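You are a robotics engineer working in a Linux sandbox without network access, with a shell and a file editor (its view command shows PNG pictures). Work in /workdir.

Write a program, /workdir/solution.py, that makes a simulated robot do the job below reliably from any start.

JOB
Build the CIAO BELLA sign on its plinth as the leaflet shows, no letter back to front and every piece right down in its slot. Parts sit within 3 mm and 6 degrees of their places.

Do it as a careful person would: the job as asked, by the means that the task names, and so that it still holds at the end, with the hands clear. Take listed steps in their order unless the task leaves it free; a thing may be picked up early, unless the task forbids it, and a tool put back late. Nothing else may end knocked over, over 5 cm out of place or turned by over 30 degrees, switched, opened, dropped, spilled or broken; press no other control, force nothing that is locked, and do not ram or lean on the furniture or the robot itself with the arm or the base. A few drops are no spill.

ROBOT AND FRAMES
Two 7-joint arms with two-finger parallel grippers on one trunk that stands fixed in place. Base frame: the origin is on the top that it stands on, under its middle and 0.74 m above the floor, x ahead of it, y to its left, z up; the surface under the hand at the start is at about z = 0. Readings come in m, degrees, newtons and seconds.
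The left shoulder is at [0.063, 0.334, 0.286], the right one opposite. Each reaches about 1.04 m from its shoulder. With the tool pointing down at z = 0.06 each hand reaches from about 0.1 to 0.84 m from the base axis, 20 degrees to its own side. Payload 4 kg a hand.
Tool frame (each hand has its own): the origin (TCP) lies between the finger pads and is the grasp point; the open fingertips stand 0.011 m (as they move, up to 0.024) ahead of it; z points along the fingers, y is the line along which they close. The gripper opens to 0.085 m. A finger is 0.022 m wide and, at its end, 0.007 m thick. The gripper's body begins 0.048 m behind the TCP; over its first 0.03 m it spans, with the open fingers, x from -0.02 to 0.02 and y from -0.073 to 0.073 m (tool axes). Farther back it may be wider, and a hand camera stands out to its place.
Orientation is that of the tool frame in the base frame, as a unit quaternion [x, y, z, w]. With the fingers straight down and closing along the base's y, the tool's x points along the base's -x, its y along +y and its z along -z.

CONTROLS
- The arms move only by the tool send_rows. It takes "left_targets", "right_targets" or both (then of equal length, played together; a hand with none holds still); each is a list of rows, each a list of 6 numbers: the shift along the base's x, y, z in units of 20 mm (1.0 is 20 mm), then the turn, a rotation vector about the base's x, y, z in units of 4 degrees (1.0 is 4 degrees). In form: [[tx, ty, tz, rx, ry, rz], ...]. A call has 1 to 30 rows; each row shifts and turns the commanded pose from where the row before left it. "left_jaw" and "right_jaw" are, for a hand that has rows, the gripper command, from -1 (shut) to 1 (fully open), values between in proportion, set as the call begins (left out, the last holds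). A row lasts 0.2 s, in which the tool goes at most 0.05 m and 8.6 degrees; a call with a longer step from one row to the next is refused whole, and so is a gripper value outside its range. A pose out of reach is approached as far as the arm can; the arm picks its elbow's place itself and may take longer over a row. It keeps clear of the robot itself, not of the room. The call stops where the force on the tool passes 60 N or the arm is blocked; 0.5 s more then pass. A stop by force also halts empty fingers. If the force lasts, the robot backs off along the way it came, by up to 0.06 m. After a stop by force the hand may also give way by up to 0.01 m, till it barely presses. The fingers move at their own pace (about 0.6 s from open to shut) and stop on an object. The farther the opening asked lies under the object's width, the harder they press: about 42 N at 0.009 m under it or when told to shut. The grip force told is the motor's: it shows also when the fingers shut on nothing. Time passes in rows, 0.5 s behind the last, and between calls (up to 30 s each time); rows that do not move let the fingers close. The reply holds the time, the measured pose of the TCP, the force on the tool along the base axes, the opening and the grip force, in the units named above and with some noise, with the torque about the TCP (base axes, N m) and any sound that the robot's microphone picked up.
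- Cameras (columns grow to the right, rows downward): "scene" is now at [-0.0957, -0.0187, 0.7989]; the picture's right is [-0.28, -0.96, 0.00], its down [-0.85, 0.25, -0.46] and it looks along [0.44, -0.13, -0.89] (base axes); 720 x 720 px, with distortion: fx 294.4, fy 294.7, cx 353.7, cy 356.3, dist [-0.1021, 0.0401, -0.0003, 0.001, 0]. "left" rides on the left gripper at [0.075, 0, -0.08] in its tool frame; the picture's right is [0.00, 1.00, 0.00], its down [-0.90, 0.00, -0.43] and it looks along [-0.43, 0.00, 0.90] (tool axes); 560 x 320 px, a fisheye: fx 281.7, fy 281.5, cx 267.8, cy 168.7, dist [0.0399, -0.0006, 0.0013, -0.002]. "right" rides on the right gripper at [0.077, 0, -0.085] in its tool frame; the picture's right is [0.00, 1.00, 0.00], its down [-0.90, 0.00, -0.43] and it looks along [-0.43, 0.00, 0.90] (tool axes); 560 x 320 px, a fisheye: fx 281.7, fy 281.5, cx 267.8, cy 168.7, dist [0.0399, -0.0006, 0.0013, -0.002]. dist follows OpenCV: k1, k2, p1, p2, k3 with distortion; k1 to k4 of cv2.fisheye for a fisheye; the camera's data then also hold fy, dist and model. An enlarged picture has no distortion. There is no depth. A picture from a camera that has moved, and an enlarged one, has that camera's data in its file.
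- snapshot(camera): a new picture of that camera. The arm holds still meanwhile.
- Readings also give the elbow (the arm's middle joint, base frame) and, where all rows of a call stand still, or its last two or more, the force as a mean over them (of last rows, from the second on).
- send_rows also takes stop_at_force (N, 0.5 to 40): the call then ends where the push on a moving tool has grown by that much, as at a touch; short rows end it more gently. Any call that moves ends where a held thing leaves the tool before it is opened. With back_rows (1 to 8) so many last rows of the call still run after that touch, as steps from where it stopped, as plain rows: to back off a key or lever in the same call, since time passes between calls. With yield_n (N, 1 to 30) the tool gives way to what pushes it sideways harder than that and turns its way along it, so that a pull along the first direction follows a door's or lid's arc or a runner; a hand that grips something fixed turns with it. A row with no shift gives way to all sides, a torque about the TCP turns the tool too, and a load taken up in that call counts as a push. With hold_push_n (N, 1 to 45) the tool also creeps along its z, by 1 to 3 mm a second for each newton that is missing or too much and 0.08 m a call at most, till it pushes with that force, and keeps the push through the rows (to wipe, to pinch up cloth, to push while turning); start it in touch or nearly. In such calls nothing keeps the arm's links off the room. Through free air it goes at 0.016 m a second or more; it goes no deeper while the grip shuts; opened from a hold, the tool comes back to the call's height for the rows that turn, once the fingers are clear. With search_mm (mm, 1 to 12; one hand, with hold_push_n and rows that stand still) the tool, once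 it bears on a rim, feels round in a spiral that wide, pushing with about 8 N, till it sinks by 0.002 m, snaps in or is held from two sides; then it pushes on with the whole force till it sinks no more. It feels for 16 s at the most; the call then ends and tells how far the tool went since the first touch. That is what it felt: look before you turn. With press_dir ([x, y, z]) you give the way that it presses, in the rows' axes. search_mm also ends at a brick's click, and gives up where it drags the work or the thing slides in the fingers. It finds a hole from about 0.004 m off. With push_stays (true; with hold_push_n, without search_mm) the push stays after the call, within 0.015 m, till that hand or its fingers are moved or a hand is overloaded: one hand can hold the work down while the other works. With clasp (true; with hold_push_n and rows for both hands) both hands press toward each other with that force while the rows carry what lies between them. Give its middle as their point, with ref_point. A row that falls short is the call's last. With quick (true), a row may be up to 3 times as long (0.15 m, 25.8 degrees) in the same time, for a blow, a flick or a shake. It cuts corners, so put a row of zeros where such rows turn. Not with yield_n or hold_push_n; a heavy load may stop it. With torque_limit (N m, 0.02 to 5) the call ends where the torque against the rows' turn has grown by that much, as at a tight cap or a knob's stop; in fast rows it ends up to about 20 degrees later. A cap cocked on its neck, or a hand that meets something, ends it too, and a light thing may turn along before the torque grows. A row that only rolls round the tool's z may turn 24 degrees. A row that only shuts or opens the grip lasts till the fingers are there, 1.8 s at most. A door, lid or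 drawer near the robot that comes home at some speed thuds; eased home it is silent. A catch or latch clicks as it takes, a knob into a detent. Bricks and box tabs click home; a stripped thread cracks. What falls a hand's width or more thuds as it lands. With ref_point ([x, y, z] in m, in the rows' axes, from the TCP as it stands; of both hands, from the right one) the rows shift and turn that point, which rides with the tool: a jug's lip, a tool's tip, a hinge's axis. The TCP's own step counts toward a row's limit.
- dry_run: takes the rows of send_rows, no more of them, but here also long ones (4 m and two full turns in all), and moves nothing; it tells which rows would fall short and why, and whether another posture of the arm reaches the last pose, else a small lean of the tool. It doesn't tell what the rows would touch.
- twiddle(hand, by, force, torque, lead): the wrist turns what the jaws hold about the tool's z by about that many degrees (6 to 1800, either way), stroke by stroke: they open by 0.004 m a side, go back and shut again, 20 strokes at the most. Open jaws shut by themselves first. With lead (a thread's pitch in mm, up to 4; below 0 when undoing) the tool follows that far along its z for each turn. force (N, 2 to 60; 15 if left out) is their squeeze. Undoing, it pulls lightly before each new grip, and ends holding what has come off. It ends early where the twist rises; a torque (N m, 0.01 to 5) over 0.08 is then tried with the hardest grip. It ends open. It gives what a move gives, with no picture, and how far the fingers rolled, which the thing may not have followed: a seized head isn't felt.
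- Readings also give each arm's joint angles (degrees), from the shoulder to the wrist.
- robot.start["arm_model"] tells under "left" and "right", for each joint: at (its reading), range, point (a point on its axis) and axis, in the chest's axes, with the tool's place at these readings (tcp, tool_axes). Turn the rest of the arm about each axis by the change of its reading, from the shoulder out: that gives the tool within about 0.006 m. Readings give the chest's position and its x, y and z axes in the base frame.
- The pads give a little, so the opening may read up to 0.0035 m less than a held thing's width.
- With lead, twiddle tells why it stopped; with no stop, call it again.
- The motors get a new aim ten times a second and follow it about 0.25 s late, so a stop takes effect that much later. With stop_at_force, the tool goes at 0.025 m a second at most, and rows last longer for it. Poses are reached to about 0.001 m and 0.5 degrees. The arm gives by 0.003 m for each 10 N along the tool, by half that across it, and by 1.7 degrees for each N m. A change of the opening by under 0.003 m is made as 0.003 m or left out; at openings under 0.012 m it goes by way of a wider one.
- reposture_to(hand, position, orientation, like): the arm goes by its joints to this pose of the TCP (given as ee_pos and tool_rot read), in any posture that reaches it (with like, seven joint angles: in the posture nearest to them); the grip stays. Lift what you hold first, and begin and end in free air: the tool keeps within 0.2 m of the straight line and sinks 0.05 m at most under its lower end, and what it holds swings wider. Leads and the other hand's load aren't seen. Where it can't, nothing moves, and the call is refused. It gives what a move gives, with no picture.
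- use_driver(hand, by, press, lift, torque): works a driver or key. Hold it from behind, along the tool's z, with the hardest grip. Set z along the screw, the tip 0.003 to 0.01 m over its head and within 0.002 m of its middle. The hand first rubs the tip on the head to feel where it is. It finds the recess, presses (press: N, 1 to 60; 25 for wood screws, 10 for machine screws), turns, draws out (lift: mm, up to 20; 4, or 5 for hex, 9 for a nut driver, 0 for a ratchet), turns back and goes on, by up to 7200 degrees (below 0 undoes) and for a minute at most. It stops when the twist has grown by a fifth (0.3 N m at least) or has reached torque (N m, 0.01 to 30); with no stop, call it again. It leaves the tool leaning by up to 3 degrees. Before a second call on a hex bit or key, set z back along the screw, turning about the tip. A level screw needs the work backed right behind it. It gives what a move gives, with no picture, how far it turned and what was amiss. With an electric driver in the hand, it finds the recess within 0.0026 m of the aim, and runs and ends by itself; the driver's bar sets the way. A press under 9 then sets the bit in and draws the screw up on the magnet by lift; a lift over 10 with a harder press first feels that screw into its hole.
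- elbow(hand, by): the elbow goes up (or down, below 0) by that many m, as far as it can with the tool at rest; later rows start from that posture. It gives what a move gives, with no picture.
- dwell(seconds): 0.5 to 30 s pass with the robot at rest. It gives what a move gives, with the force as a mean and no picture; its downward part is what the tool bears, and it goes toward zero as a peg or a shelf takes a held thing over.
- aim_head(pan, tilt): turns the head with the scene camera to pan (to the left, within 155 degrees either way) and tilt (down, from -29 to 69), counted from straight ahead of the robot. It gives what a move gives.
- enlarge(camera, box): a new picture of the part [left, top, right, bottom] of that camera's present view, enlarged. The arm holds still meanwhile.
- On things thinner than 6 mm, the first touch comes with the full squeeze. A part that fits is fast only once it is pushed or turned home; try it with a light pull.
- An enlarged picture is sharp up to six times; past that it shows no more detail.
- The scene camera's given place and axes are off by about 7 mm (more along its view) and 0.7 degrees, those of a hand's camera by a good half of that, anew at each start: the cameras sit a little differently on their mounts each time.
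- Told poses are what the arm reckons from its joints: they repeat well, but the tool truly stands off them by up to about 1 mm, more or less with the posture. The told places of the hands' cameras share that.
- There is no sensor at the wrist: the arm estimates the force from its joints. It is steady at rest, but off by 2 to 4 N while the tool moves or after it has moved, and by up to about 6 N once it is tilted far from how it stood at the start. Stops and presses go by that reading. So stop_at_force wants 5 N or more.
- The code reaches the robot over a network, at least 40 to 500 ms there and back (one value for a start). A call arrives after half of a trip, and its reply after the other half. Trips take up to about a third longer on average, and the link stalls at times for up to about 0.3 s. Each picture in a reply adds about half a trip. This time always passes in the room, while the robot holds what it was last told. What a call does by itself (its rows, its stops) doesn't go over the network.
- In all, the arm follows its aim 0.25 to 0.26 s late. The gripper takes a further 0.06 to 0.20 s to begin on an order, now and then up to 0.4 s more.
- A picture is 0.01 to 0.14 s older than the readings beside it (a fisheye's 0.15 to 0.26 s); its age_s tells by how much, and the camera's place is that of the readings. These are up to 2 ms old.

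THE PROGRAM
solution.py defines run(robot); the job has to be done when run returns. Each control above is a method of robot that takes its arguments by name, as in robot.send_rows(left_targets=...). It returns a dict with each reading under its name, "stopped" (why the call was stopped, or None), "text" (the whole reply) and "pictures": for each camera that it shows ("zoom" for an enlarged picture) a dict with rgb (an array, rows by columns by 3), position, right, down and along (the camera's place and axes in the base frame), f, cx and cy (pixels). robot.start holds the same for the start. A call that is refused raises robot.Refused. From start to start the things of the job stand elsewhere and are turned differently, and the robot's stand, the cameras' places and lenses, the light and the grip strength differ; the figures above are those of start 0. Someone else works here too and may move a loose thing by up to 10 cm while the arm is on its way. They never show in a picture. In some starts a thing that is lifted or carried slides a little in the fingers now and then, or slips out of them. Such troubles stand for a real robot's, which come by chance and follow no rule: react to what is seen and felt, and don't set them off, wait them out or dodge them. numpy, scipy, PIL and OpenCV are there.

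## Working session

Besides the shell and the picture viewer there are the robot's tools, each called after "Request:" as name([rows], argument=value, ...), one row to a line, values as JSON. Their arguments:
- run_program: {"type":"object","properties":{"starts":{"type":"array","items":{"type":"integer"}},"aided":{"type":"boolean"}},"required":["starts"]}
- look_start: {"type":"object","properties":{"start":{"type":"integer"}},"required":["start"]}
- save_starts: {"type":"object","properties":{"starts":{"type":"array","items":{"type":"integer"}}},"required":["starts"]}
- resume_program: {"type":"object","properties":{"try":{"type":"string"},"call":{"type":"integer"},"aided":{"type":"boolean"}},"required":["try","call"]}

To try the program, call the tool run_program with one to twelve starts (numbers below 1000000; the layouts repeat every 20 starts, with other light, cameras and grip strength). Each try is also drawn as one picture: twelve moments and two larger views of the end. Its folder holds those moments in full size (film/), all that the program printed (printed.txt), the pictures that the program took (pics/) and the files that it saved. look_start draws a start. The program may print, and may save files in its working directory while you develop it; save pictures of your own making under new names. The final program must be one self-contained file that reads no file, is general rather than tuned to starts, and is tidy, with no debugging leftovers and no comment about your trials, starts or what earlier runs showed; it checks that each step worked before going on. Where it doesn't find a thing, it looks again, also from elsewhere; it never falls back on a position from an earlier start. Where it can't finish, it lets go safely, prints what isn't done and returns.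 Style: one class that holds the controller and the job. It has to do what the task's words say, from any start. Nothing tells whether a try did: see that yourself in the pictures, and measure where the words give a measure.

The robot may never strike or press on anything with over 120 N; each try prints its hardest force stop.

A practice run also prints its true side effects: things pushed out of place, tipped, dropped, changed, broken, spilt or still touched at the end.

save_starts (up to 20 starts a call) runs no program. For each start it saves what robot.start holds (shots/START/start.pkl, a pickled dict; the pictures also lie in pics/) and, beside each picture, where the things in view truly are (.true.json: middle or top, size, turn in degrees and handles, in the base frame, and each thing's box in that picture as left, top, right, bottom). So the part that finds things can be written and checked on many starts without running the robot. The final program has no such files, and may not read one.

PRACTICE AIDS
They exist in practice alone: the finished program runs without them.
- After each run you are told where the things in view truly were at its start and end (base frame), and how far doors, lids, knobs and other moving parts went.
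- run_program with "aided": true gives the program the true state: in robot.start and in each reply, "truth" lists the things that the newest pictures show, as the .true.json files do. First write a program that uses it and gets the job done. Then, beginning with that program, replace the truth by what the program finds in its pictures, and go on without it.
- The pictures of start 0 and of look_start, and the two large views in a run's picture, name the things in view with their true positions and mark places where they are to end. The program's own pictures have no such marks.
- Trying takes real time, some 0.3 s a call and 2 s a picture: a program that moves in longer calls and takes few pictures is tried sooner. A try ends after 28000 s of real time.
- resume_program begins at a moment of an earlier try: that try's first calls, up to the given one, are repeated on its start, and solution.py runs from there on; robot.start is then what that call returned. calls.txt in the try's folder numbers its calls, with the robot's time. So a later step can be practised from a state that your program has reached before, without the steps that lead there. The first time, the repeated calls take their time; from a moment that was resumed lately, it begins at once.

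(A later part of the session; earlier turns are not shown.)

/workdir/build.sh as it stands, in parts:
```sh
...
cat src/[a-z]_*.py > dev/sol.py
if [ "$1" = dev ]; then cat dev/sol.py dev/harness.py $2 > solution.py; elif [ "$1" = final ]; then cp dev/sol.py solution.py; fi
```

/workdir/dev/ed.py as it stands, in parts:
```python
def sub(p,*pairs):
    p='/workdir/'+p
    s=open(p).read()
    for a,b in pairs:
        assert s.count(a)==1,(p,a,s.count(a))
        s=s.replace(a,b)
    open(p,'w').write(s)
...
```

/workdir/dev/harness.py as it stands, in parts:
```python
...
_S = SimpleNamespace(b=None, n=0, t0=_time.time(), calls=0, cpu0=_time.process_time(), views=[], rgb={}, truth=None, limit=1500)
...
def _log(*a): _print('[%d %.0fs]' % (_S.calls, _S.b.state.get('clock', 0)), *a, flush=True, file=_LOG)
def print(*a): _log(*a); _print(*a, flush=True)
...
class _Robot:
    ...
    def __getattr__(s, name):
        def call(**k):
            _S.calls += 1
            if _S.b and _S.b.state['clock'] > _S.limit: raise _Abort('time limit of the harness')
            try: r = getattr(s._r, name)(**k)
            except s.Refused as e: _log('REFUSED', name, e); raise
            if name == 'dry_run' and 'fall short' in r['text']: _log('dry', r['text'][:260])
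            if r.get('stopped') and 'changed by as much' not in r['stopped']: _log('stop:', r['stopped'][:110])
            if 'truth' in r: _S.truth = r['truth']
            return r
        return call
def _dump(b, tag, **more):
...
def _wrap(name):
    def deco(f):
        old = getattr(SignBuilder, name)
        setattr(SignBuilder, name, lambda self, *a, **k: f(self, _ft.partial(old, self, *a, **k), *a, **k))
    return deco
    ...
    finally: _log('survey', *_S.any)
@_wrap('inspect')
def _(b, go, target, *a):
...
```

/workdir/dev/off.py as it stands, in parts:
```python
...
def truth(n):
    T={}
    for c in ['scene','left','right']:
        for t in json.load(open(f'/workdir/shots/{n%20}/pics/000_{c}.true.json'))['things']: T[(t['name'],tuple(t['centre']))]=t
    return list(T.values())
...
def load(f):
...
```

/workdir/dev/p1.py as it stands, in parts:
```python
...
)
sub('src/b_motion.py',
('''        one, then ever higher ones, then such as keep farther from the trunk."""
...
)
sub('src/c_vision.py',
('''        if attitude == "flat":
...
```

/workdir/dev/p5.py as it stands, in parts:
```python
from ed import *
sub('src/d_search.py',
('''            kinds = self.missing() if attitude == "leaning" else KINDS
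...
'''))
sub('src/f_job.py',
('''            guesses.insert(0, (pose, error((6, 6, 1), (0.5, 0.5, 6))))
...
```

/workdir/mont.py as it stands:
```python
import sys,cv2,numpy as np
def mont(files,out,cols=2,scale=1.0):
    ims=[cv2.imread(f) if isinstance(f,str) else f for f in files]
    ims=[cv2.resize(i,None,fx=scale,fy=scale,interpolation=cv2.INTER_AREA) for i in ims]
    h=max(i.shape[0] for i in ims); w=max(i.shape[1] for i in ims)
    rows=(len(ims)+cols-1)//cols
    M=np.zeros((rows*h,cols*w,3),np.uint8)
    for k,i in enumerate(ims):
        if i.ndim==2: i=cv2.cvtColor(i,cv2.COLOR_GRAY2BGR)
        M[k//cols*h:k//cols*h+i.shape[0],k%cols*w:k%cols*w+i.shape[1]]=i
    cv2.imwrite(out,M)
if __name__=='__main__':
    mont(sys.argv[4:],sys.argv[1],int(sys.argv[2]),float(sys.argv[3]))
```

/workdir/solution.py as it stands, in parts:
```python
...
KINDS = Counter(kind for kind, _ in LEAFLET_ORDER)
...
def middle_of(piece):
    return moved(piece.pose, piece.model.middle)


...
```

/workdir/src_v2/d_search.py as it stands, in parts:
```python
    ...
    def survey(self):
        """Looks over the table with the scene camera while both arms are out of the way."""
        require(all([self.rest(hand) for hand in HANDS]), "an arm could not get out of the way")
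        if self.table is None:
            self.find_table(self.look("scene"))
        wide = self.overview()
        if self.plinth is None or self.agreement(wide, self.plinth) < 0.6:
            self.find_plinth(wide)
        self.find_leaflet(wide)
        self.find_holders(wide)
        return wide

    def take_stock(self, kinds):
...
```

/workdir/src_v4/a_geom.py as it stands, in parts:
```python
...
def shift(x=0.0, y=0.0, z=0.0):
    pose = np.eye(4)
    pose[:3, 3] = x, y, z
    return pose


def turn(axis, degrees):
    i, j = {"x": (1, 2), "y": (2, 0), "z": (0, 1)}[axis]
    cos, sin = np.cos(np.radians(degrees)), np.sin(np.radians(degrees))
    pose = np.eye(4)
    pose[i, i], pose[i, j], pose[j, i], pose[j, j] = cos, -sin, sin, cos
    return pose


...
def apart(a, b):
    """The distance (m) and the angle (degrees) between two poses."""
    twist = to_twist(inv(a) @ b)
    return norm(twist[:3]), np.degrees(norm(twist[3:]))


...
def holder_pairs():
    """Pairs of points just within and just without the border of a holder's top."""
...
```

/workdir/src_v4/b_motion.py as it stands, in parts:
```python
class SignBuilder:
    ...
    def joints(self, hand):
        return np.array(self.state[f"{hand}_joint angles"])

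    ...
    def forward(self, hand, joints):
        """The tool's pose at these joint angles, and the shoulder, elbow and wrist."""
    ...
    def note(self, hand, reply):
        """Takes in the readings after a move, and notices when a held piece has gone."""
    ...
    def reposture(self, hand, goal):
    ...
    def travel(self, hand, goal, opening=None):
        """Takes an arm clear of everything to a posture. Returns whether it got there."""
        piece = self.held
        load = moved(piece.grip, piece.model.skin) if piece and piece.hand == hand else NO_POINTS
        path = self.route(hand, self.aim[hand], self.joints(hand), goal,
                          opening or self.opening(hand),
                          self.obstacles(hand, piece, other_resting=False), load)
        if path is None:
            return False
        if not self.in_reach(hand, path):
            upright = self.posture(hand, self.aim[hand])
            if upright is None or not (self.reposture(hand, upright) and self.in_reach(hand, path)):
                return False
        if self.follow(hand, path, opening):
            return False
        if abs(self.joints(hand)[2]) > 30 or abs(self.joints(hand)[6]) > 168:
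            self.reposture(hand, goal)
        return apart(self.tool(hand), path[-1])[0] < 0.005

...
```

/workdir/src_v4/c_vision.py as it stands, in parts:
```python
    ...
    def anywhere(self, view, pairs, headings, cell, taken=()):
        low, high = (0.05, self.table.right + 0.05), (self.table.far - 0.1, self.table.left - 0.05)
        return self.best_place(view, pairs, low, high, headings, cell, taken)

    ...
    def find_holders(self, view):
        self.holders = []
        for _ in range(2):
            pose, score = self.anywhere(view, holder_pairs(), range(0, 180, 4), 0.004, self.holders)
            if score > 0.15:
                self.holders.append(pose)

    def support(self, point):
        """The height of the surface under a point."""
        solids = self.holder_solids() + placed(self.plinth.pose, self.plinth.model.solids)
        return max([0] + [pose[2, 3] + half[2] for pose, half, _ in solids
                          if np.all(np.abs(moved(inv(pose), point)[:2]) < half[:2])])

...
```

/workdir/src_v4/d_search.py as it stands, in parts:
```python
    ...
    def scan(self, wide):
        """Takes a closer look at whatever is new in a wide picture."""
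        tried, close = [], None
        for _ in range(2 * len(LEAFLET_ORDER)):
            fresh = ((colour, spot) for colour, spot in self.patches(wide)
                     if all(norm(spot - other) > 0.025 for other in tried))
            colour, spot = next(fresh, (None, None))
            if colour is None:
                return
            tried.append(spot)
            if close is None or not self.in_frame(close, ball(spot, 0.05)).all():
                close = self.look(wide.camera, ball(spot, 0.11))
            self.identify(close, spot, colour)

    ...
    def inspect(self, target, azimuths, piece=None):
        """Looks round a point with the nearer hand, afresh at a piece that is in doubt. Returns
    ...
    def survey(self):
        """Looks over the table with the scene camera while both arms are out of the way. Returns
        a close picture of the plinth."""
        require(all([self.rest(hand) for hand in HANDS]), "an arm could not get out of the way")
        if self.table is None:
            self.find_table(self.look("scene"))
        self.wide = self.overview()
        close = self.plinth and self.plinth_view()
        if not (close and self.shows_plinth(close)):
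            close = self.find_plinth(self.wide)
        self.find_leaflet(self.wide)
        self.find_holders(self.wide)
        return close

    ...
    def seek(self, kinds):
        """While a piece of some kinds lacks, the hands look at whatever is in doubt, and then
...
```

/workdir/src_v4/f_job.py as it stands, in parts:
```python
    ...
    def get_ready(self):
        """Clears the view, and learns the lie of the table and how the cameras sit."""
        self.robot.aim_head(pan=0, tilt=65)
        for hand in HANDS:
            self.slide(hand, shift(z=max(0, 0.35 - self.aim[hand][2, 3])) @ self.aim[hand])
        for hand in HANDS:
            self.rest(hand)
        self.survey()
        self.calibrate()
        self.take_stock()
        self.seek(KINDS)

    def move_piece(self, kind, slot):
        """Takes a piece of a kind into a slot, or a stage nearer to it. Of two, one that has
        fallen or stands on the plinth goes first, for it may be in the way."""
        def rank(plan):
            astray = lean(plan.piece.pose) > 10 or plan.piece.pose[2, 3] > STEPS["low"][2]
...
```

```bash
cd /workdir; cat dev/off.py; cat dev/v.py; for d in runs/016_*; do echo $d; grep "survey" $d/log.txt | sed -n '2p;$p' | cut -c1-200; done
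```

```text
import sys,pickle,json,time
sys.path[:0]=['/workdir','/workdir/dev']
from sol import *
from mont import mont
np.set_printoptions(precision=3,suppress=True,linewidth=160)
class Fake:
    class Refused(Exception): pass
    def __init__(s,start): s.start=start
    def dry_run(s,**k): return {'text':'every row is in reach'}
def builder(n): return SignBuilder(Fake(pickle.load(open(f'/workdir/shots/{n%20}/start.pkl','rb'))))
def truth(n):
    T={}
    for c in ['scene','left','right']:
        for t in json.load(open(f'/workdir/shots/{n%20}/pics/000_{c}.true.json'))['things']: T[(t['name'],tuple(t['centre']))]=t
    return list(T.values())
def kind_of(t):
    w=t['name'].split()
    return 'yellow lemon' if 'lemon' in w else f'{w[0]} {w[1].upper()}' if w[-1]=='letter' else None
def true_pieces(b,T):
    out=[]
    for t in T:
        k=kind_of(t)
        if k:
            pose=shift(*t['centre'][:2],t['foot_top_z'][0]+TAB)@turn('z',t['yaw'])
            if t['centre'][2]<.012: pose=shift(*t['centre'][:2],.009)@turn('z',t['yaw'])@turn('x',-90)@shift(z=-.0205)
            out.append(SimpleNamespace(**vars(estimate(pose,error((3,3,1),(.3,.3,3)))),kind=k,colour=k.split()[0],model=b.models[k.split()[1]],slot=None,sure=True,views=[]))
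    return out
def as_view(p,camera=None):
    return SimpleNamespace(camera=camera or p['cam'],told=told_pose(p),error=estimate(np.eye(4),error(.4,.06)),f=p['f'],centre=np.array([p['cx'],p['cy']]),solids=[box(np.eye(4),(5,5,5),(6,6,6))],rgb=cv2.GaussianBlur(p['rgb'].astype(np.float32),(0,0),.8),grey=np.ones(p['rgb'].shape[:2]))
def load_png(f,camera):
    p=json.load(open(f[:-4]+'.json')); p['rgb']=cv2.imread(f)[...,::-1]; return as_view(p,camera)
def overlay(b,view,things,text='',zoom=1):
    im=np.ascontiguousarray(view.rgb[...,::-1]).clip(0,255).astype(np.uint8)
    im=cv2.resize(im,None,fx=zoom,fy=zoom,interpolation=cv2.INTER_CUBIC)
    for th in things:
        m=b.match_edges(view,th,1.2*MM)
        if not len(m.point): continue
        miss=np.sum(moved(inv(b.eye(view))@th.pose,m.point)*m.plane,axis=1)
        for u,f,e in zip(b.project(view,moved(th.pose,m.point)),m.found,miss):
            cv2.circle(im,tuple(int(v) for v in np.rint(((u+.5)*zoom-.5)*8)),10,(0,0,255) if not f else (0,255,0) if abs(e)<.3*MM+.3*m.pixel else (0,255,255),-1,cv2.LINE_AA,3)
    for i,t in enumerate(text.split('\n')): cv2.putText(im,t,(5,20+20*i),0,.6,(255,255,255),2)
    return im
def true_world(n):
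    b=builder(n); T=truth(n)
    pl=[t for t in T if 'plinth' in t['name']][0]
    b.plinth=SimpleNamespace(**vars(estimate(shift(*pl['centre'][:2])@turn('z',pl['yaw']),error((10,10,1),(.3,.3,3)))),model=plinth_model(),colour='white')
    lf=[t for t in T if 'leaflet' in t['name']][0]
    b.leaflet=shift(*lf['centre'][:2])@turn('z',lf['yaw'])@shift(y=-.0965)
    x,y=pl['centre'][:2]
    b.table=SimpleNamespace(far=x+.457,left=y+.63,right=y-.63)
    b.pieces=true_pieces(b,T)
    b.holders=[shift(*t['centre'][:2])@turn('z',t['yaw']) for t in T if 'holder' in t['name']]
    return b

def load(f):
    import os,re
    n=int(re.search(r'start(\d+)',f).group(1)); b=builder(n)
    class U(pickle.Unpickler):
        def persistent_load(s,pid):
            if pid[0]=='model': return b.models[pid[1]]
            if pid[0]=='none': return None
            rgb=cv2.imread(os.path.dirname(f)+'/'+pid[1]+'.png')[...,::-1].astype(np.float32)
            return rgb if pid[0]=='rgb' else grown((rgb.min(axis=2) > 0.7 * rgb.max(axis=2) - 6).astype(np.uint8), 1)
    d,more=U(open(f,'rb')).load(); vars(b).update(d)
    if b.plinth: b.plinth.model=plinth_model()
    return b,SimpleNamespace(**more)
# v.py RUNDIR n1 n2 ... : overlays of the dumps with those numbers (or call=N: first dumps after that call)
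from off import *
import glob,re
d=sys.argv[1]; ims=[]; fs=sorted(glob.glob(d+'/dbg/*.pkl'))
def after(c):
    i=[k for k,f in enumerate(fs) if 'look' in f and int(re.search(r'look(\d+)',f).group(1))<=c][-1]
    return fs[i+1] if i+1<len(fs) and 'look' not in fs[i+1] else fs[i]
for a in sys.argv[2:]:
    f=after(int(a)); b,m=load(f)
    for v in getattr(m,'views',None) or [m.view]:
        th=[m.piece,b.plinth] if hasattr(m,'piece') else b.pieces+[b.plinth]
        ims.append(cv2.resize(overlay(b,v,th,'%s %s'%(v.camera,v.call)),(640,640)))
mont(ims,'pics/a.png',min(len(ims),3 if len(ims)>4 else 2),1 if len(ims)<=4 else .85)
runs/016_start20
[42 82s] survey (506.0 -214.0 0.0 h-102.0 l0.0) 0.73 (374.0 190.0 0.0 h64.0 l0.0) 0.63 (214.0 -502.0 0.0 h116.0 l0.0) 0.49
[464 897s] survey (506.0 -214.0 0.0 h-102.0 l0.0) 0.73 (378.0 194.0 0.0 h64.0 l0.0) 0.90 (218.0 -502.0 0.0 h116.0 l0.0) 0.58
runs/016_start26
[41 93s] survey (482.0 -166.0 0.0 h-84.0 l0.0) 0.74 (326.0 146.0 0.0 h76.0 l0.0) 0.69 (294.0 -558.0 0.0 h104.0 l0.0) 0.57
[409 900s] survey (482.0 -166.0 0.0 h-84.0 l0.0) 0.73 (330.0 146.0 0.0 h76.0 l0.0) 0.90 (294.0 -562.0 0.0 h104.0 l0.0) 0.71
runs/016_start27
[43 101s] survey (490.0 -162.0 0.0 h-88.0 l0.0) 0.85 (258.0 -414.0 0.0 h92.0 l0.0) 0.60 (226.0 314.0 0.0 h88.0 l0.0) 0.55
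[367 763s] survey (490.0 -162.0 0.0 h-88.0 l0.0) 0.85 (230.0 314.0 0.0 h88.0 l0.0) 0.81 (258.0 -418.0 0.0 h92.0 l0.0) 0.72
runs/016_start35
[43 96s] survey (486.0 96.0 0.0 h-82.0 l0.0) 0.80 (270.0 -328.0 0.0 h84.0 l0.0) 0.75 (246.0 408.0 0.0 h84.0 l0.0) 0.52
[384 766s] survey (486.0 96.0 0.0 h-82.0 l0.0) 0.80 (274.0 -328.0 0.0 h84.0 l0.0) 0.84 (246.0 408.0 0.0 h84.0 l0.0) 0.69
runs/016_start36
[44 101s] survey (422.0 242.0 0.0 h-92.0 l0.0) 0.63 (274.0 -130.0 0.0 h100.0 l0.0) 0.74 (302.0 158.0 0.0 h88.0 l0.0) 0.33
[364 751s] survey (422.0 242.0 0.0 h-92.0 l0.0) 0.63 (274.0 -130.0 0.0 h100.0 l0.0) 0.83 (290.0 -274.0 0.0 h92.0 l0.0) 0.37
runs/016_start37
[43 104s] survey (474.0 86.0 0.0 h-96.0 l0.0) 0.74 (266.0 -334.0 0.0 h84.0 l0.0) 0.74 (282.0 366.0 0.0 h72.0 l0.0) 0.63
[359 879s] survey (474.0 86.0 0.0 h-96.0 l0.0) 0.74 (282.0 366.0 0.0 h76.0 l0.0) 0.87 (266.0 -334.0 0.0 h84.0 l0.0) 0.85
runs/016_start38
[44 94s] survey (542.0 -28.0 0.0 h-90.0 l0.0) 0.83 (254.0 -296.0 0.0 h96.0 l0.0) 0.79 (366.0 356.0 0.0 h76.0 l0.0) 0.45
[363 670s] survey (542.0 -28.0 0.0 h-90.0 l0.0) 0.83 (254.0 -296.0 0.0 h96.0 l0.0) 0.91 (366.0 356.0 0.0 h80.0 l0.0) 0.71
runs/016_start39
[43 96s] survey (478.0 -150.0 0.0 h-82.0 l0.0) 0.79 (322.0 -398.0 0.0 h76.0 l0.0) 0.71 (394.0 278.0 0.0 h72.0 l0.0) 0.60
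[339 663s] survey (478.0 -150.0 0.0 h-82.0 l0.0) 0.79 (398.0 278.0 0.0 h72.0 l0.0) 0.92 (326.0 -398.0 0.0 h76.0 l0.0) 0.84
```

```bash
cd /workdir; ls runs/016_start36/dbg/*.png | head -20; python - <<'P'
import json,glob
f=sorted(glob.glob('shots/16/pics/*scene*.true.json'))
for t in json.load(open(f[0]))['things']:
    if 'holder' in t['name'] or 'plinth' in t['name']: print(t)
P
python - <<'P'
import sys; sys.path[:0]=['/workdir']
import cv2
from mont import mont
ims=[cv2.imread('runs/016_start36/dbg/%s.png'%n) for n in ('v043','v363')]
print([None if i is None else i.shape for i in ims])
mont([i for i in ims if i is not None],'pics/a.png',2,1)
P
```

```text
runs/016_start36/dbg/v009.png
runs/016_start36/dbg/v010.png
runs/016_start36/dbg/v011.png
runs/016_start36/dbg/v012.png
runs/016_start36/dbg/v017.png
runs/016_start36/dbg/v020.png
runs/016_start36/dbg/v025.png
runs/016_start36/dbg/v032.png
runs/016_start36/dbg/v035.png
runs/016_start36/dbg/v038.png
runs/016_start36/dbg/v042.png
runs/016_start36/dbg/v043.png
runs/016_start36/dbg/v044.png
runs/016_start36/dbg/v045.png
runs/016_start36/dbg/v046.png
runs/016_start36/dbg/v047.png
runs/016_start36/dbg/v048.png
runs/016_start36/dbg/v049.png
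runs/016_start36/dbg/v050.png
runs/016_start36/dbg/v051.png
{'name': 'stepped sign plinth', 'centre': [0.308, 0.24, 0.046], 'size': [0.37, 0.114, 0.092], 'yaw': -90.0, 'tilt': 0, 'foot_top_z': [0.0, 0.092], 'box': [276, 313, 419, 413]}
{'name': 'slotted letter holder', 'centre': [0.182, 0.583, 0.011], 'size': [0.21, 0.12, 0.022], 'yaw': -66.0, 'tilt': 0, 'foot_top_z': [0.0, 0.022], 'box': [175, 340, 258, 379]}
{'name': 'slotted letter holder', 'centre': [0.278, -0.131, 0.011], 'size': [0.21, 0.12, 0.022], 'yaw': -81.0, 'tilt': 0, 'foot_top_z': [0.0, 0.022], 'box': [427, 398, 515, 467]}
[(720, 720, 3), (720, 720, 3)]
```

View /workdir/pics/a.png

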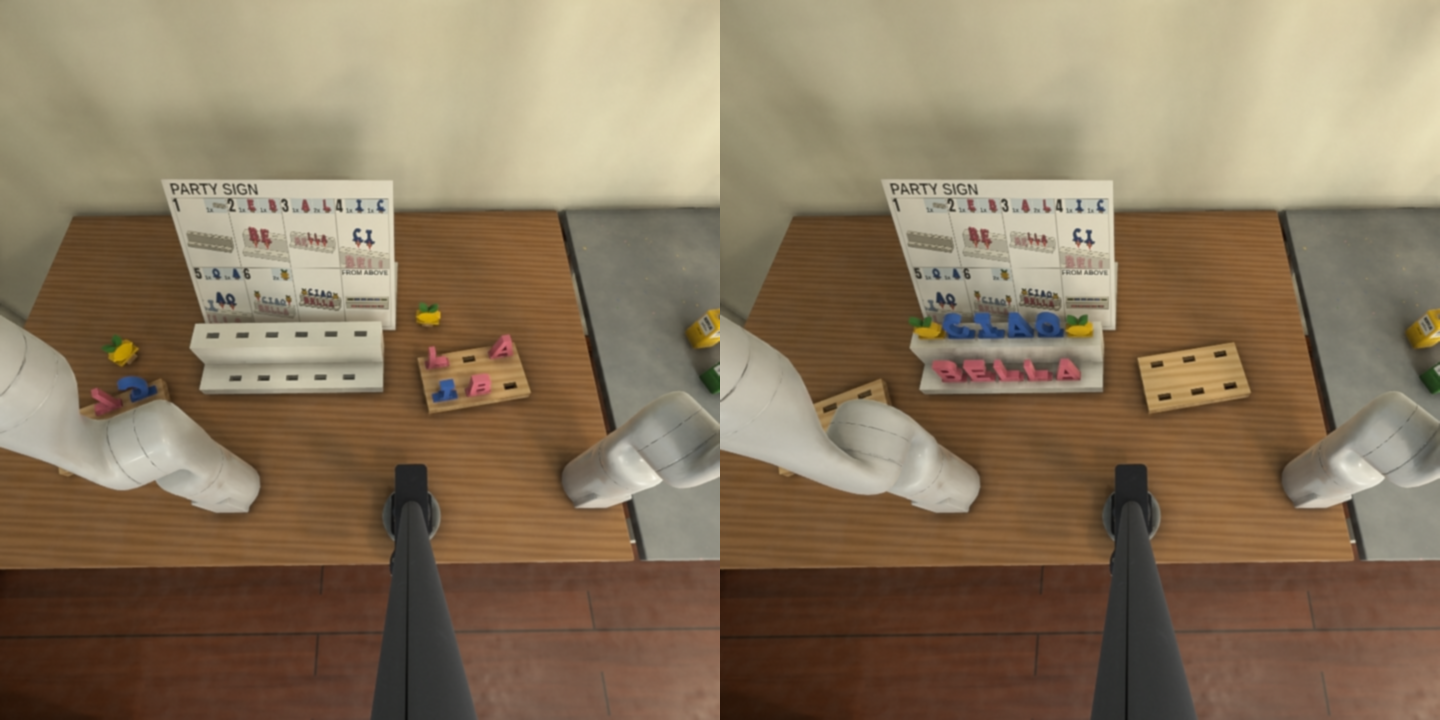

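```bash
cd /workdir; du -sh runs; df -h . | tail -1; for d in runs/*; do echo -n "$d:$(ls $d/dbg 2>/dev/null | wc -l) "; done; echo
cat > dev/t21.py <<'P'
# holder scores in wide pictures, against the truth
from off import *
import glob,re
for d in sys.argv[1:]:
    n=int(re.search(r'start(\d+)',d).group(1)); T=[shift(*t['centre'][:2])@turn('z',t['yaw']) for t in truth(n) if 'holder' in t['name']]
    out=[]; ns=0
    for f in sorted(glob.glob(d+'/dbg/*look*.pkl')):
        b,m=load(f); v=m.view
        if b.table is None or b.plinth is None or b.leaflet is None: continue
        if v.camera=='scene':
            ns+=v.f<500
            if v.f>500 or ns not in (2,9): continue
        elif v.f>420 or v.call>110: continue
        w=SimpleNamespace(**vars(v)|{'rgb':np.where(v.grey[...,None],np.nan,v.rgb).astype(np.float32)})
        found=[]; s='%s%d'%(v.camera[0],v.call)
        for _ in range(2):
            pose,score=b.anywhere(w,holder_pairs(),range(0,180,4),.004,found); found.append(pose)
            e=min(((apart(pose,t)[0]*1e3,min(apart(pose,t)[1],180-apart(pose,t)[1])) for t in T),default=(999,0))
            if score>.15: s+=' %.2f%s'%(score,'' if e[0]<12 and e[1]<6 else '!(%.0f,%.0f)'%e)
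        out.append(s)
    print(d[5:],len(T),' | '.join(out),flush=True)
P
cd dev; time python t21.py ../runs/016_start36 ../runs/016_start38 2>&1 | tail
```

```text
4.6G	runs
/dev/vda        252G  6.0G   76G   8% /
runs/002_start1:0 runs/003_start1:0 runs/004_start6:0 runs/005_start9:0 runs/006_start9:0 runs/007_start29:0 runs/007_start9:0 runs/010_start2:604 runs/010_start9:447 runs/011_start9:4 runs/013_start1:361 runs/013_start12:407 runs/013_start3:320 runs/013_start6:1459 runs/014_start14:403 runs/014_start2:327 runs/014_start4:435 runs/014_start9:328 runs/015_start10:505 runs/015_start11:765 runs/015_start13:404 runs/015_start5:568 runs/015_start7:782 runs/015_start8:470 runs/016_start20:336 runs/016_start26:294 runs/016_start27:258 runs/016_start35:274 runs/016_start36:255 runs/016_start37:249 runs/016_start38:254 runs/016_start39:242 
ns/016_start36 2 l17 0.19!(46,2) 0.16!(280,54) | l25 0.17!(285,67) 0.16!(49,77) | r32 0.28!(25,2) 0.18!(151,26) | r35 0.27 | r38 0.24 0.15!(281,71) | l52 0.62 0.55 | r55 0.70 0.33!(220,81) | l58 0.48 0.25!(135,2) | l63 0.56 0.21!(123,2) | l68 0.60 0.28!(147,86) | s72 0.73 0.23!(139,11) | s259 0.83 0.33!(139,11)
ns/016_start38 2 l15 0.17!(77,83) | l19 0.18 | l23 0.30 0.22!(281,16) | r30 0.40!(14,1) 0.22!(168,17) | r35 0.16 | r38 0.20!(253,20) 0.19!(166,20) | s54 0.78 0.45 | s238 0.91 0.57
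real	2m31.440s
user	2m30.013s
sys	0m1.029s
```

```bash
cd /workdir/dev; sed -i 's/elif v.f>420 or v.call>110: continue/elif v.f>420 or v.call>110 or v.call<44: continue/' t21.py; (python t21.py ../runs/015_* > /tmp/h1.txt 2>&1 &) ; python t21.py ../runs/016_start2* ../runs/016_start3[579] > /tmp/h2.txt 2>&1; sleep 45; cat /tmp/h1.txt /tmp/h2.txt
```

```text
ns/015_start10 1 l51 0.58!(749,35) 0.27!(949,89) | r52 0.72 0.33!(145,7) | l55 0.25!(732,27) 0.19!(607,11) | s60 0.70 0.63!(746,35) | s254 0.80 0.65!(746,35)
ns/015_start11 1 l53 0.57!(693,20) 0.30!(901,88) | r55 0.77 0.29!(242,84) | l61 0.23!(683,20) 0.18!(362,20) | r74 0.71 0.21!(183,40) | s79 0.75 0.40!(685,20) | s142 0.78 0.45!(689,20)
ns/015_start13 2 s57 0.75 0.46 | l96 | s244 0.86 0.55
ns/016_start20 2 l51 0.42 0.28!(227,61) | r52 0.69 0.26!(129,4) | r57 0.69 0.24!(158,84) | r61 0.62 0.19!(136,72) | r64 0.56 0.20!(122,0) | s68 0.61 0.51 | s234 0.66 0.58
ns/016_start26 2 l51 0.46 0.30!(223,71) | r52 0.75 0.25!(126,2) | s54 0.63 0.55 | s229 0.68 0.68
ns/016_start27 1 s53 0.51!(734,5) 0.48 | r93 0.16!(238,45) | s241 0.66!(734,5) 0.62
ns/016_start35 2 l53 0.60 0.30!(197,87) | r54 0.73 0.30!(207,82) | l58 0.63 0.32!(197,83) | r64 0.34 0.27!(155,2) | r67 0.33 0.26!(150,2) | s72 0.74 0.48 | s251 0.81 0.65
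ns/016_start37 2 l54 0.60 0.31!(191,74) | r55 0.73 0.28!(248,82) | r60 0.32!(55,90) 0.17!(223,90) | s65 0.74 0.59 | s252 0.86 0.77
ns/016_start39 2 s53 0.70 0.55 | s237 0.87 0.74
```

```bash
cd /workdir; cat /tmp/h1.txt | tail -3; grep -h "REFUSED\|reposture\|dry\|travel failed" runs/016_start36/log.txt | cut -c1-330; for d in runs/016_*; do echo $d $(grep -c REFUSED $d/log.txt) $(grep -c "reposture.*True" $d/log.txt) $(grep -c "travel failed" $d/log.txt) $(grep -c "dry " $d/log.txt); done
```

```text
ns/015_start10 1 l51 0.58!(749,35) 0.27!(949,89) | r52 0.72 0.33!(145,7) | l55 0.25!(732,27) 0.19!(607,11) | s60 0.70 0.63!(746,35) | s254 0.80 0.65!(746,35)
ns/015_start11 1 l53 0.57!(693,20) 0.30!(901,88) | r55 0.77 0.29!(242,84) | l61 0.23!(683,20) 0.18!(362,20) | r74 0.71 0.21!(183,40) | s79 0.75 0.40!(685,20) | s142 0.78 0.45!(689,20)
ns/015_start13 2 s57 0.75 0.46 | l96 | s244 0.86 0.55
[8 18s] reposture right True [  4.  -4.  66. 100.   4.  82.  97.] -> [-65.   0.   0.  98.   0.  82. 100.]
[16 37s] reposture left True [ 19.   6. -32. 118.  14.  60.  65.] -> [ 49.   5.   0. 119.  11.  59.  69.]
[24 58s] reposture left True [ -41.  -12.  -36.  132.  -19.   55. -109.] -> [   4.  -10.    0.  133.   -9.   52. -124.]
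[28 66s] reposture left True [ -25.   -1.   40.   99.    1.   82. -100.] -> [ -65.    0.    0.   98.    0.   82. -100.]
[31 76s] reposture right True [ 28.  28. -58. 110.  54.  42. 121.] -> [ 69.  17.   0. 111.  11.  28. 158.]
[41 101s] reposture right True [ 52. -44.  61.  99.  38. 103.   2.] -> [-65.   0.   0.  98.   0.  82.  57.]
[62 142s] reposture left True [ -37.   -1.   57.  136.  -10.   39. -123.] -> [ -93.    1.    0.  134.  -11.   39. -123.]
[67 149s] reposture left True [ -43.  -11.   35.  143.    2.   38. -147.] -> [ -84.   -8.    0.  142.   -9.   39. -134.]
[77 168s] REFUSED reposture_to it found no way there; nothing moved
[77 168s] reposture left False [ -93.  -32. -146.  104.  -34.   42.   46.] -> [ 67.  29.   0. 104.  -5.  35.  17.]
[86 181s] REFUSED reposture_to it found no way there; nothing moved
[86 181s] reposture left False [-143.   -8. -108.  132.  -22.   54.  139.] -> [-24.   2.   0. 133. -14.  50. 124.]
[99 204s] reposture left True [-138.    8.  -80.   97.    8.   82.   91.] -> [-65.   0.   0.  98.   0.  82. 100.]
[113 238s] reposture left True [-27.   5. -52. 133.  19.  51.  52.] -> [ 23.   2.   0. 134.  14.  50.  57.]
[126 259s] reposture left True [-20.  -1.  45. 100.   1.  82.  54.] -> [-65.   0.   0.  98.   0.  82.  55.]
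[131 277s] reposture right True [ 14.  31. -50. 113.  31.  50.  18.] -> [ 50.  22.   0. 115.   0.  44.  49.]
[152 316s] reposture right True [ 42. -31.  70.  99.  29.  92. -18.] -> [-65.   0.   0.  98.   0.  82.  20.]
[157 330s] reposture left True [-32.  17.  32. 127. -14.  39. -42.] -> [-58.  16.   0. 126.   0.  38. -58.]
[167 351s] reposture left True [ -4.   6. -39. 129.   6.  46.  52.] -> [ 32.   4.   0. 130.  -0.  46.  58.]
[181 379s] reposture left True [-17.  -1.  48.  99.   1.  82.  58.] -> [-65.   0.   0.  98.   0.  82.  58.]
[186 397s] reposture right True [  1.  18. -32. 126.  15.  40.  55.] -> [ 27.  14.   0. 127.   0.  38.  72.]
[207 435s] reposture right True [ 29. -15.  78.  99.  15.  84.   4.] -> [-65.   0.   0.  98.   0.  82.  22.]
[232 484s] reposture left True [-35.  -1.  31.  99.   0.  82.  81.] -> [-65.   0.   0.  98.   0.  82.  80.]
[237 500s] reposture left True [ 38.  37. -43. 102.  31.  54. -15.] -> [ 67.  29.   0. 103.   0.  48.  14.]
[258 535s] reposture left True [ -8.  -2.  57. 100.   2.  82.  79.] -> [-65.   0.   0.  98.   0.  82.  80.]
[263 552s] reposture left True [-50.  17.  35. 127. -15.  40. -20.] -> [-78.  15.   0. 126.   0.  39. -36.]
[272 571s] reposture left True [ -37.   12.  -70.  114.   13.   62. -128.] -> [  23.    4.    0.  115.   -0.   61. -113.]
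[285 599s] reposture left True [ -18.   -2.   46.  100.    1.   82. -101.] -> [ -65.    0.    0.   98.    0.   82. -100.]
[298 628s] reposture left True [ -31.    8.  -58.  115.   -5.   55. -114.] -> [  22.    3.    0.  116.  -13.   56. -105.]
[311 653s] reposture left True [ -22.   -1.   44.  100.    1.   81. -100.] -> [ -65.    0.    0.   98.    0.   82. -100.]
[341 715s] REFUSED reposture_to it found no way there; nothing moved
[341 715s] reposture left False [-98. -69. -90.  87. -69.  91. -80.] -> [  46.   39.    0.   88.    0.   53. -130.]
[350 730s] REFUSED reposture_to it found no way there; nothing moved
[350 730s] reposture left False [ -91.  -27. -107.  106.  -27.   68.   82.] -> [ 40.  13.   0. 108.   0.  60.  49.]
runs/016_start20 2 34 0 0
runs/016_start26 2 23 0 0
runs/016_start27 5 24 0 0
runs/016_start35 0 28 0 0
runs/016_start36 4 26 0 0
runs/016_start37 1 29 0 0
runs/016_start38 3 22 0 0
runs/016_start39 0 23 0 0
```

```bash
cd /workdir; grep -H "Setback" runs/01[3-6]*/printed.txt | cut -c1-150 | awk -F: '{print $1": "$2 $3}' | sed 's/runs.//; s/.printed.txt//' | uniq -c | head -70; cat runs/016_start36/printed.txt | tail -30 | cut -c1-400
```

```text
      1 013_start12: Setback the pink A does not go into its slot.
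      1 013_start3: Setback the yellow lemon has moved.
      8 013_start6: Setback no hand can get at the pink E.
     16 013_start6: Setback no hand can get at the pink L.
      8 013_start6: Setback no hand can get at the pink A.
      8 013_start6: Setback the blue I does not go into its slot.
      3 013_start6: Setback the blue A does not go into its slot.
      2 013_start6: Setback the blue O has moved.
      1 013_start6: Setback the blue O does not go into its slot.
      5 013_start6: Setback the blue O is not where it was.
      1 015_start10: Setback the pink B slipped out of the fingers.
      1 015_start10: Setback the blue C slipped out of the fingers.
      2 015_start10: Setback the blue C is not where it was.
      2 015_start10: Setback the blue C slipped out of the fingers.
      1 015_start10: Setback the blue I slipped out of the fingers.
      1 015_start10: Setback the blue O slipped out of the fingers.
      1 015_start11: Setback the pink E slipped out of the fingers.
      6 015_start11: Setback no hand can get at the pink E.
      1 015_start11: Setback the pink L does not go into its slot.
      1 015_start11: Setback the pink L is not where it was.
      1 015_start11: Setback the pink L has moved.
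      1 015_start11: Setback there is no room for the fingers at the pink L.
      1 015_start11: Setback the blue C slipped out of the fingers.
      1 015_start11: Setback the blue C has moved.
      1 015_start11: Setback the blue I slipped out of the fingers.
      1 015_start11: Setback the blue O slipped out of the fingers.
      1 015_start11: Setback the blue O is not where it was.
      2 015_start11: Setback the blue O has moved.
      1 015_start11: Setback there is no room for the fingers at the blue O.
      1 015_start11: Setback the blue O is not where it was.
      1 015_start13: Setback the pink B slipped out of the fingers.
      1 015_start13: Setback the pink A slipped out of the fingers.
      1 015_start13: Setback the blue O has moved.
      1 015_start13: Setback the yellow lemon slipped out of the fingers.
      1 015_start5: Setback the pink B slipped out of the fingers.
      3 015_start5: Setback the pink B has moved.
      1 015_start5: Setback the pink B is not where it was.
      1 015_start5: Setback the pink A slipped out of the fingers.
      1 015_start5: Setback the pink A is not where it was.
      1 015_start5: Setback the blue C slipped out of the fingers.
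      7 015_start7: Setback no hand can get at the pink B.
      1 015_start7: Setback the pink E slipped out of the fingers.
      6 015_start7: Setback no hand can get at the pink E.
      1 015_start7: Setback the pink L slipped out of the fingers.
      7 015_start7: Setback no hand can get at the pink L.
      1 015_start7: Setback the pink A slipped out of the fingers.
      2 015_start7: Setback the pink A is not where it was.
      4 015_start7: Setback the pink A does not go into its slot.
      1 015_start7: Setback the blue C slipped out of the fingers.
      6 015_start7: Setback no hand can get at the blue C.
      1 015_start8: Setback the pink B slipped out of the fingers.
      1 015_start8: Setback the pink L slipped out of the fingers.
      1 015_start8: Setback the pink A slipped out of the fingers.
      1 015_start8: Setback the blue C slipped out of the fingers.
      1 015_start8: Setback the blue O slipped out of the fingers.
      1 016_start20: Setback the pink A slipped out of the fingers.
The sign is built.
real 1306 s, cpu 165 s
```

```bash
cd /workdir/dev; cat ed.py; python - <<'P'
from ed import *
sub('src/c_vision.py',('''        self.holders = []
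        for _ in range(2):
            pose, score = self.anywhere(view, holder_pairs(), range(0, 180, 4), 0.004, self.holders)
            if score > 0.15:
                self.holders.append(pose)
''','''        """Finds the holders that a picture shows. One that it does not show stays where it was."""
        coloured, found = SimpleNamespace(**vars(view)), []
        coloured.rgb = np.where(view.grey[..., None], np.nan, view.rgb)
        for _ in range(2):
            pose, score = self.anywhere(coloured, holder_pairs(), range(0, 180, 4), 0.004, found)
            if score > 0.38:
                found.append(pose)
        unseen = [old for old in self.holders if all(apart(old, new)[0] > 0.12 for new in found)]
        self.holders = (found + unseen)[:2]
'''))
sub('src/d_search.py',('''        self.find_holders(self.wide)
''',''),('''        tried, close = [], None
''','''        self.find_holders(wide)
        tried, close = [], None
'''))
sub('src/f_job.py',('''        self.seek(KINDS)
''','''        self.seek(KINDS)
        for piece in self.pieces:
            in_unknown_holder = piece.colour != "yellow" and not self.support(middle_of(piece))
            if in_unknown_holder and len(self.holders) < 2:
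                self.inspect(middle_of(piece), (180, 90, -90, 0))
'''))
sub('src/b_motion.py',('''        if abs(self.joints(hand)[2]) > 30 or abs(self.joints(hand)[6]) > 168:
            self.reposture(hand, goal)
''','''        twisted = abs(self.joints(hand)[2]) > 30 or abs(self.joints(hand)[6]) > 168
        if twisted and not self.reposture(hand, goal):
            sag = self.forward(hand, goal)[1][1, 2] - self.state[f"{hand}_elbow"][2]
            if sag > 0.05:
                self.note(hand, self.robot.elbow(hand=hand, by=sag))
'''))
sub('dev/harness.py',('''            if 'truth' in r: _S.truth = r['truth']
''','''            if 'truth' in r: _S.truth = r['truth']
            if name == 'elbow': _log('elbow', k, r[k['hand'] + '_joint angles'], r[k['hand'] + '_elbow'], r['clock'])
'''),('''@_wrap('inspect')''','''@_wrap('find_holders')
def _(b, go, view):
    old = b.holders; go()
    if len(old) != len(b.holders) or any(min(apart(o, n)[0] for n in b.holders) > .012 for o in old): _log('holders', view.camera, *map(_p, b.holders))
@_wrap('inspect')'''))
P
cd ..; awk 'length>100' src/*.py; ./build.sh dev dev/x_stuck.py; python -c "import ast;ast.parse(open('solution.py').read())"
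```

```text
def sub(p,*pairs):
    p='/workdir/'+p
    s=open(p).read()
    for a,b in pairs:
        assert s.count(a)==1,(p,a,s.count(a))
        s=s.replace(a,b)
    open(p,'w').write(s)
def between(p,a,b,new):
    p='/workdir/'+p
    s=open(p).read(); assert s.count(a)==1,(a,s.count(a))
    i=s.index(a); j=s.index(b,i+1) if b else len(s)
    open(p,'w').write(s[:i]+new+s[j:])
```

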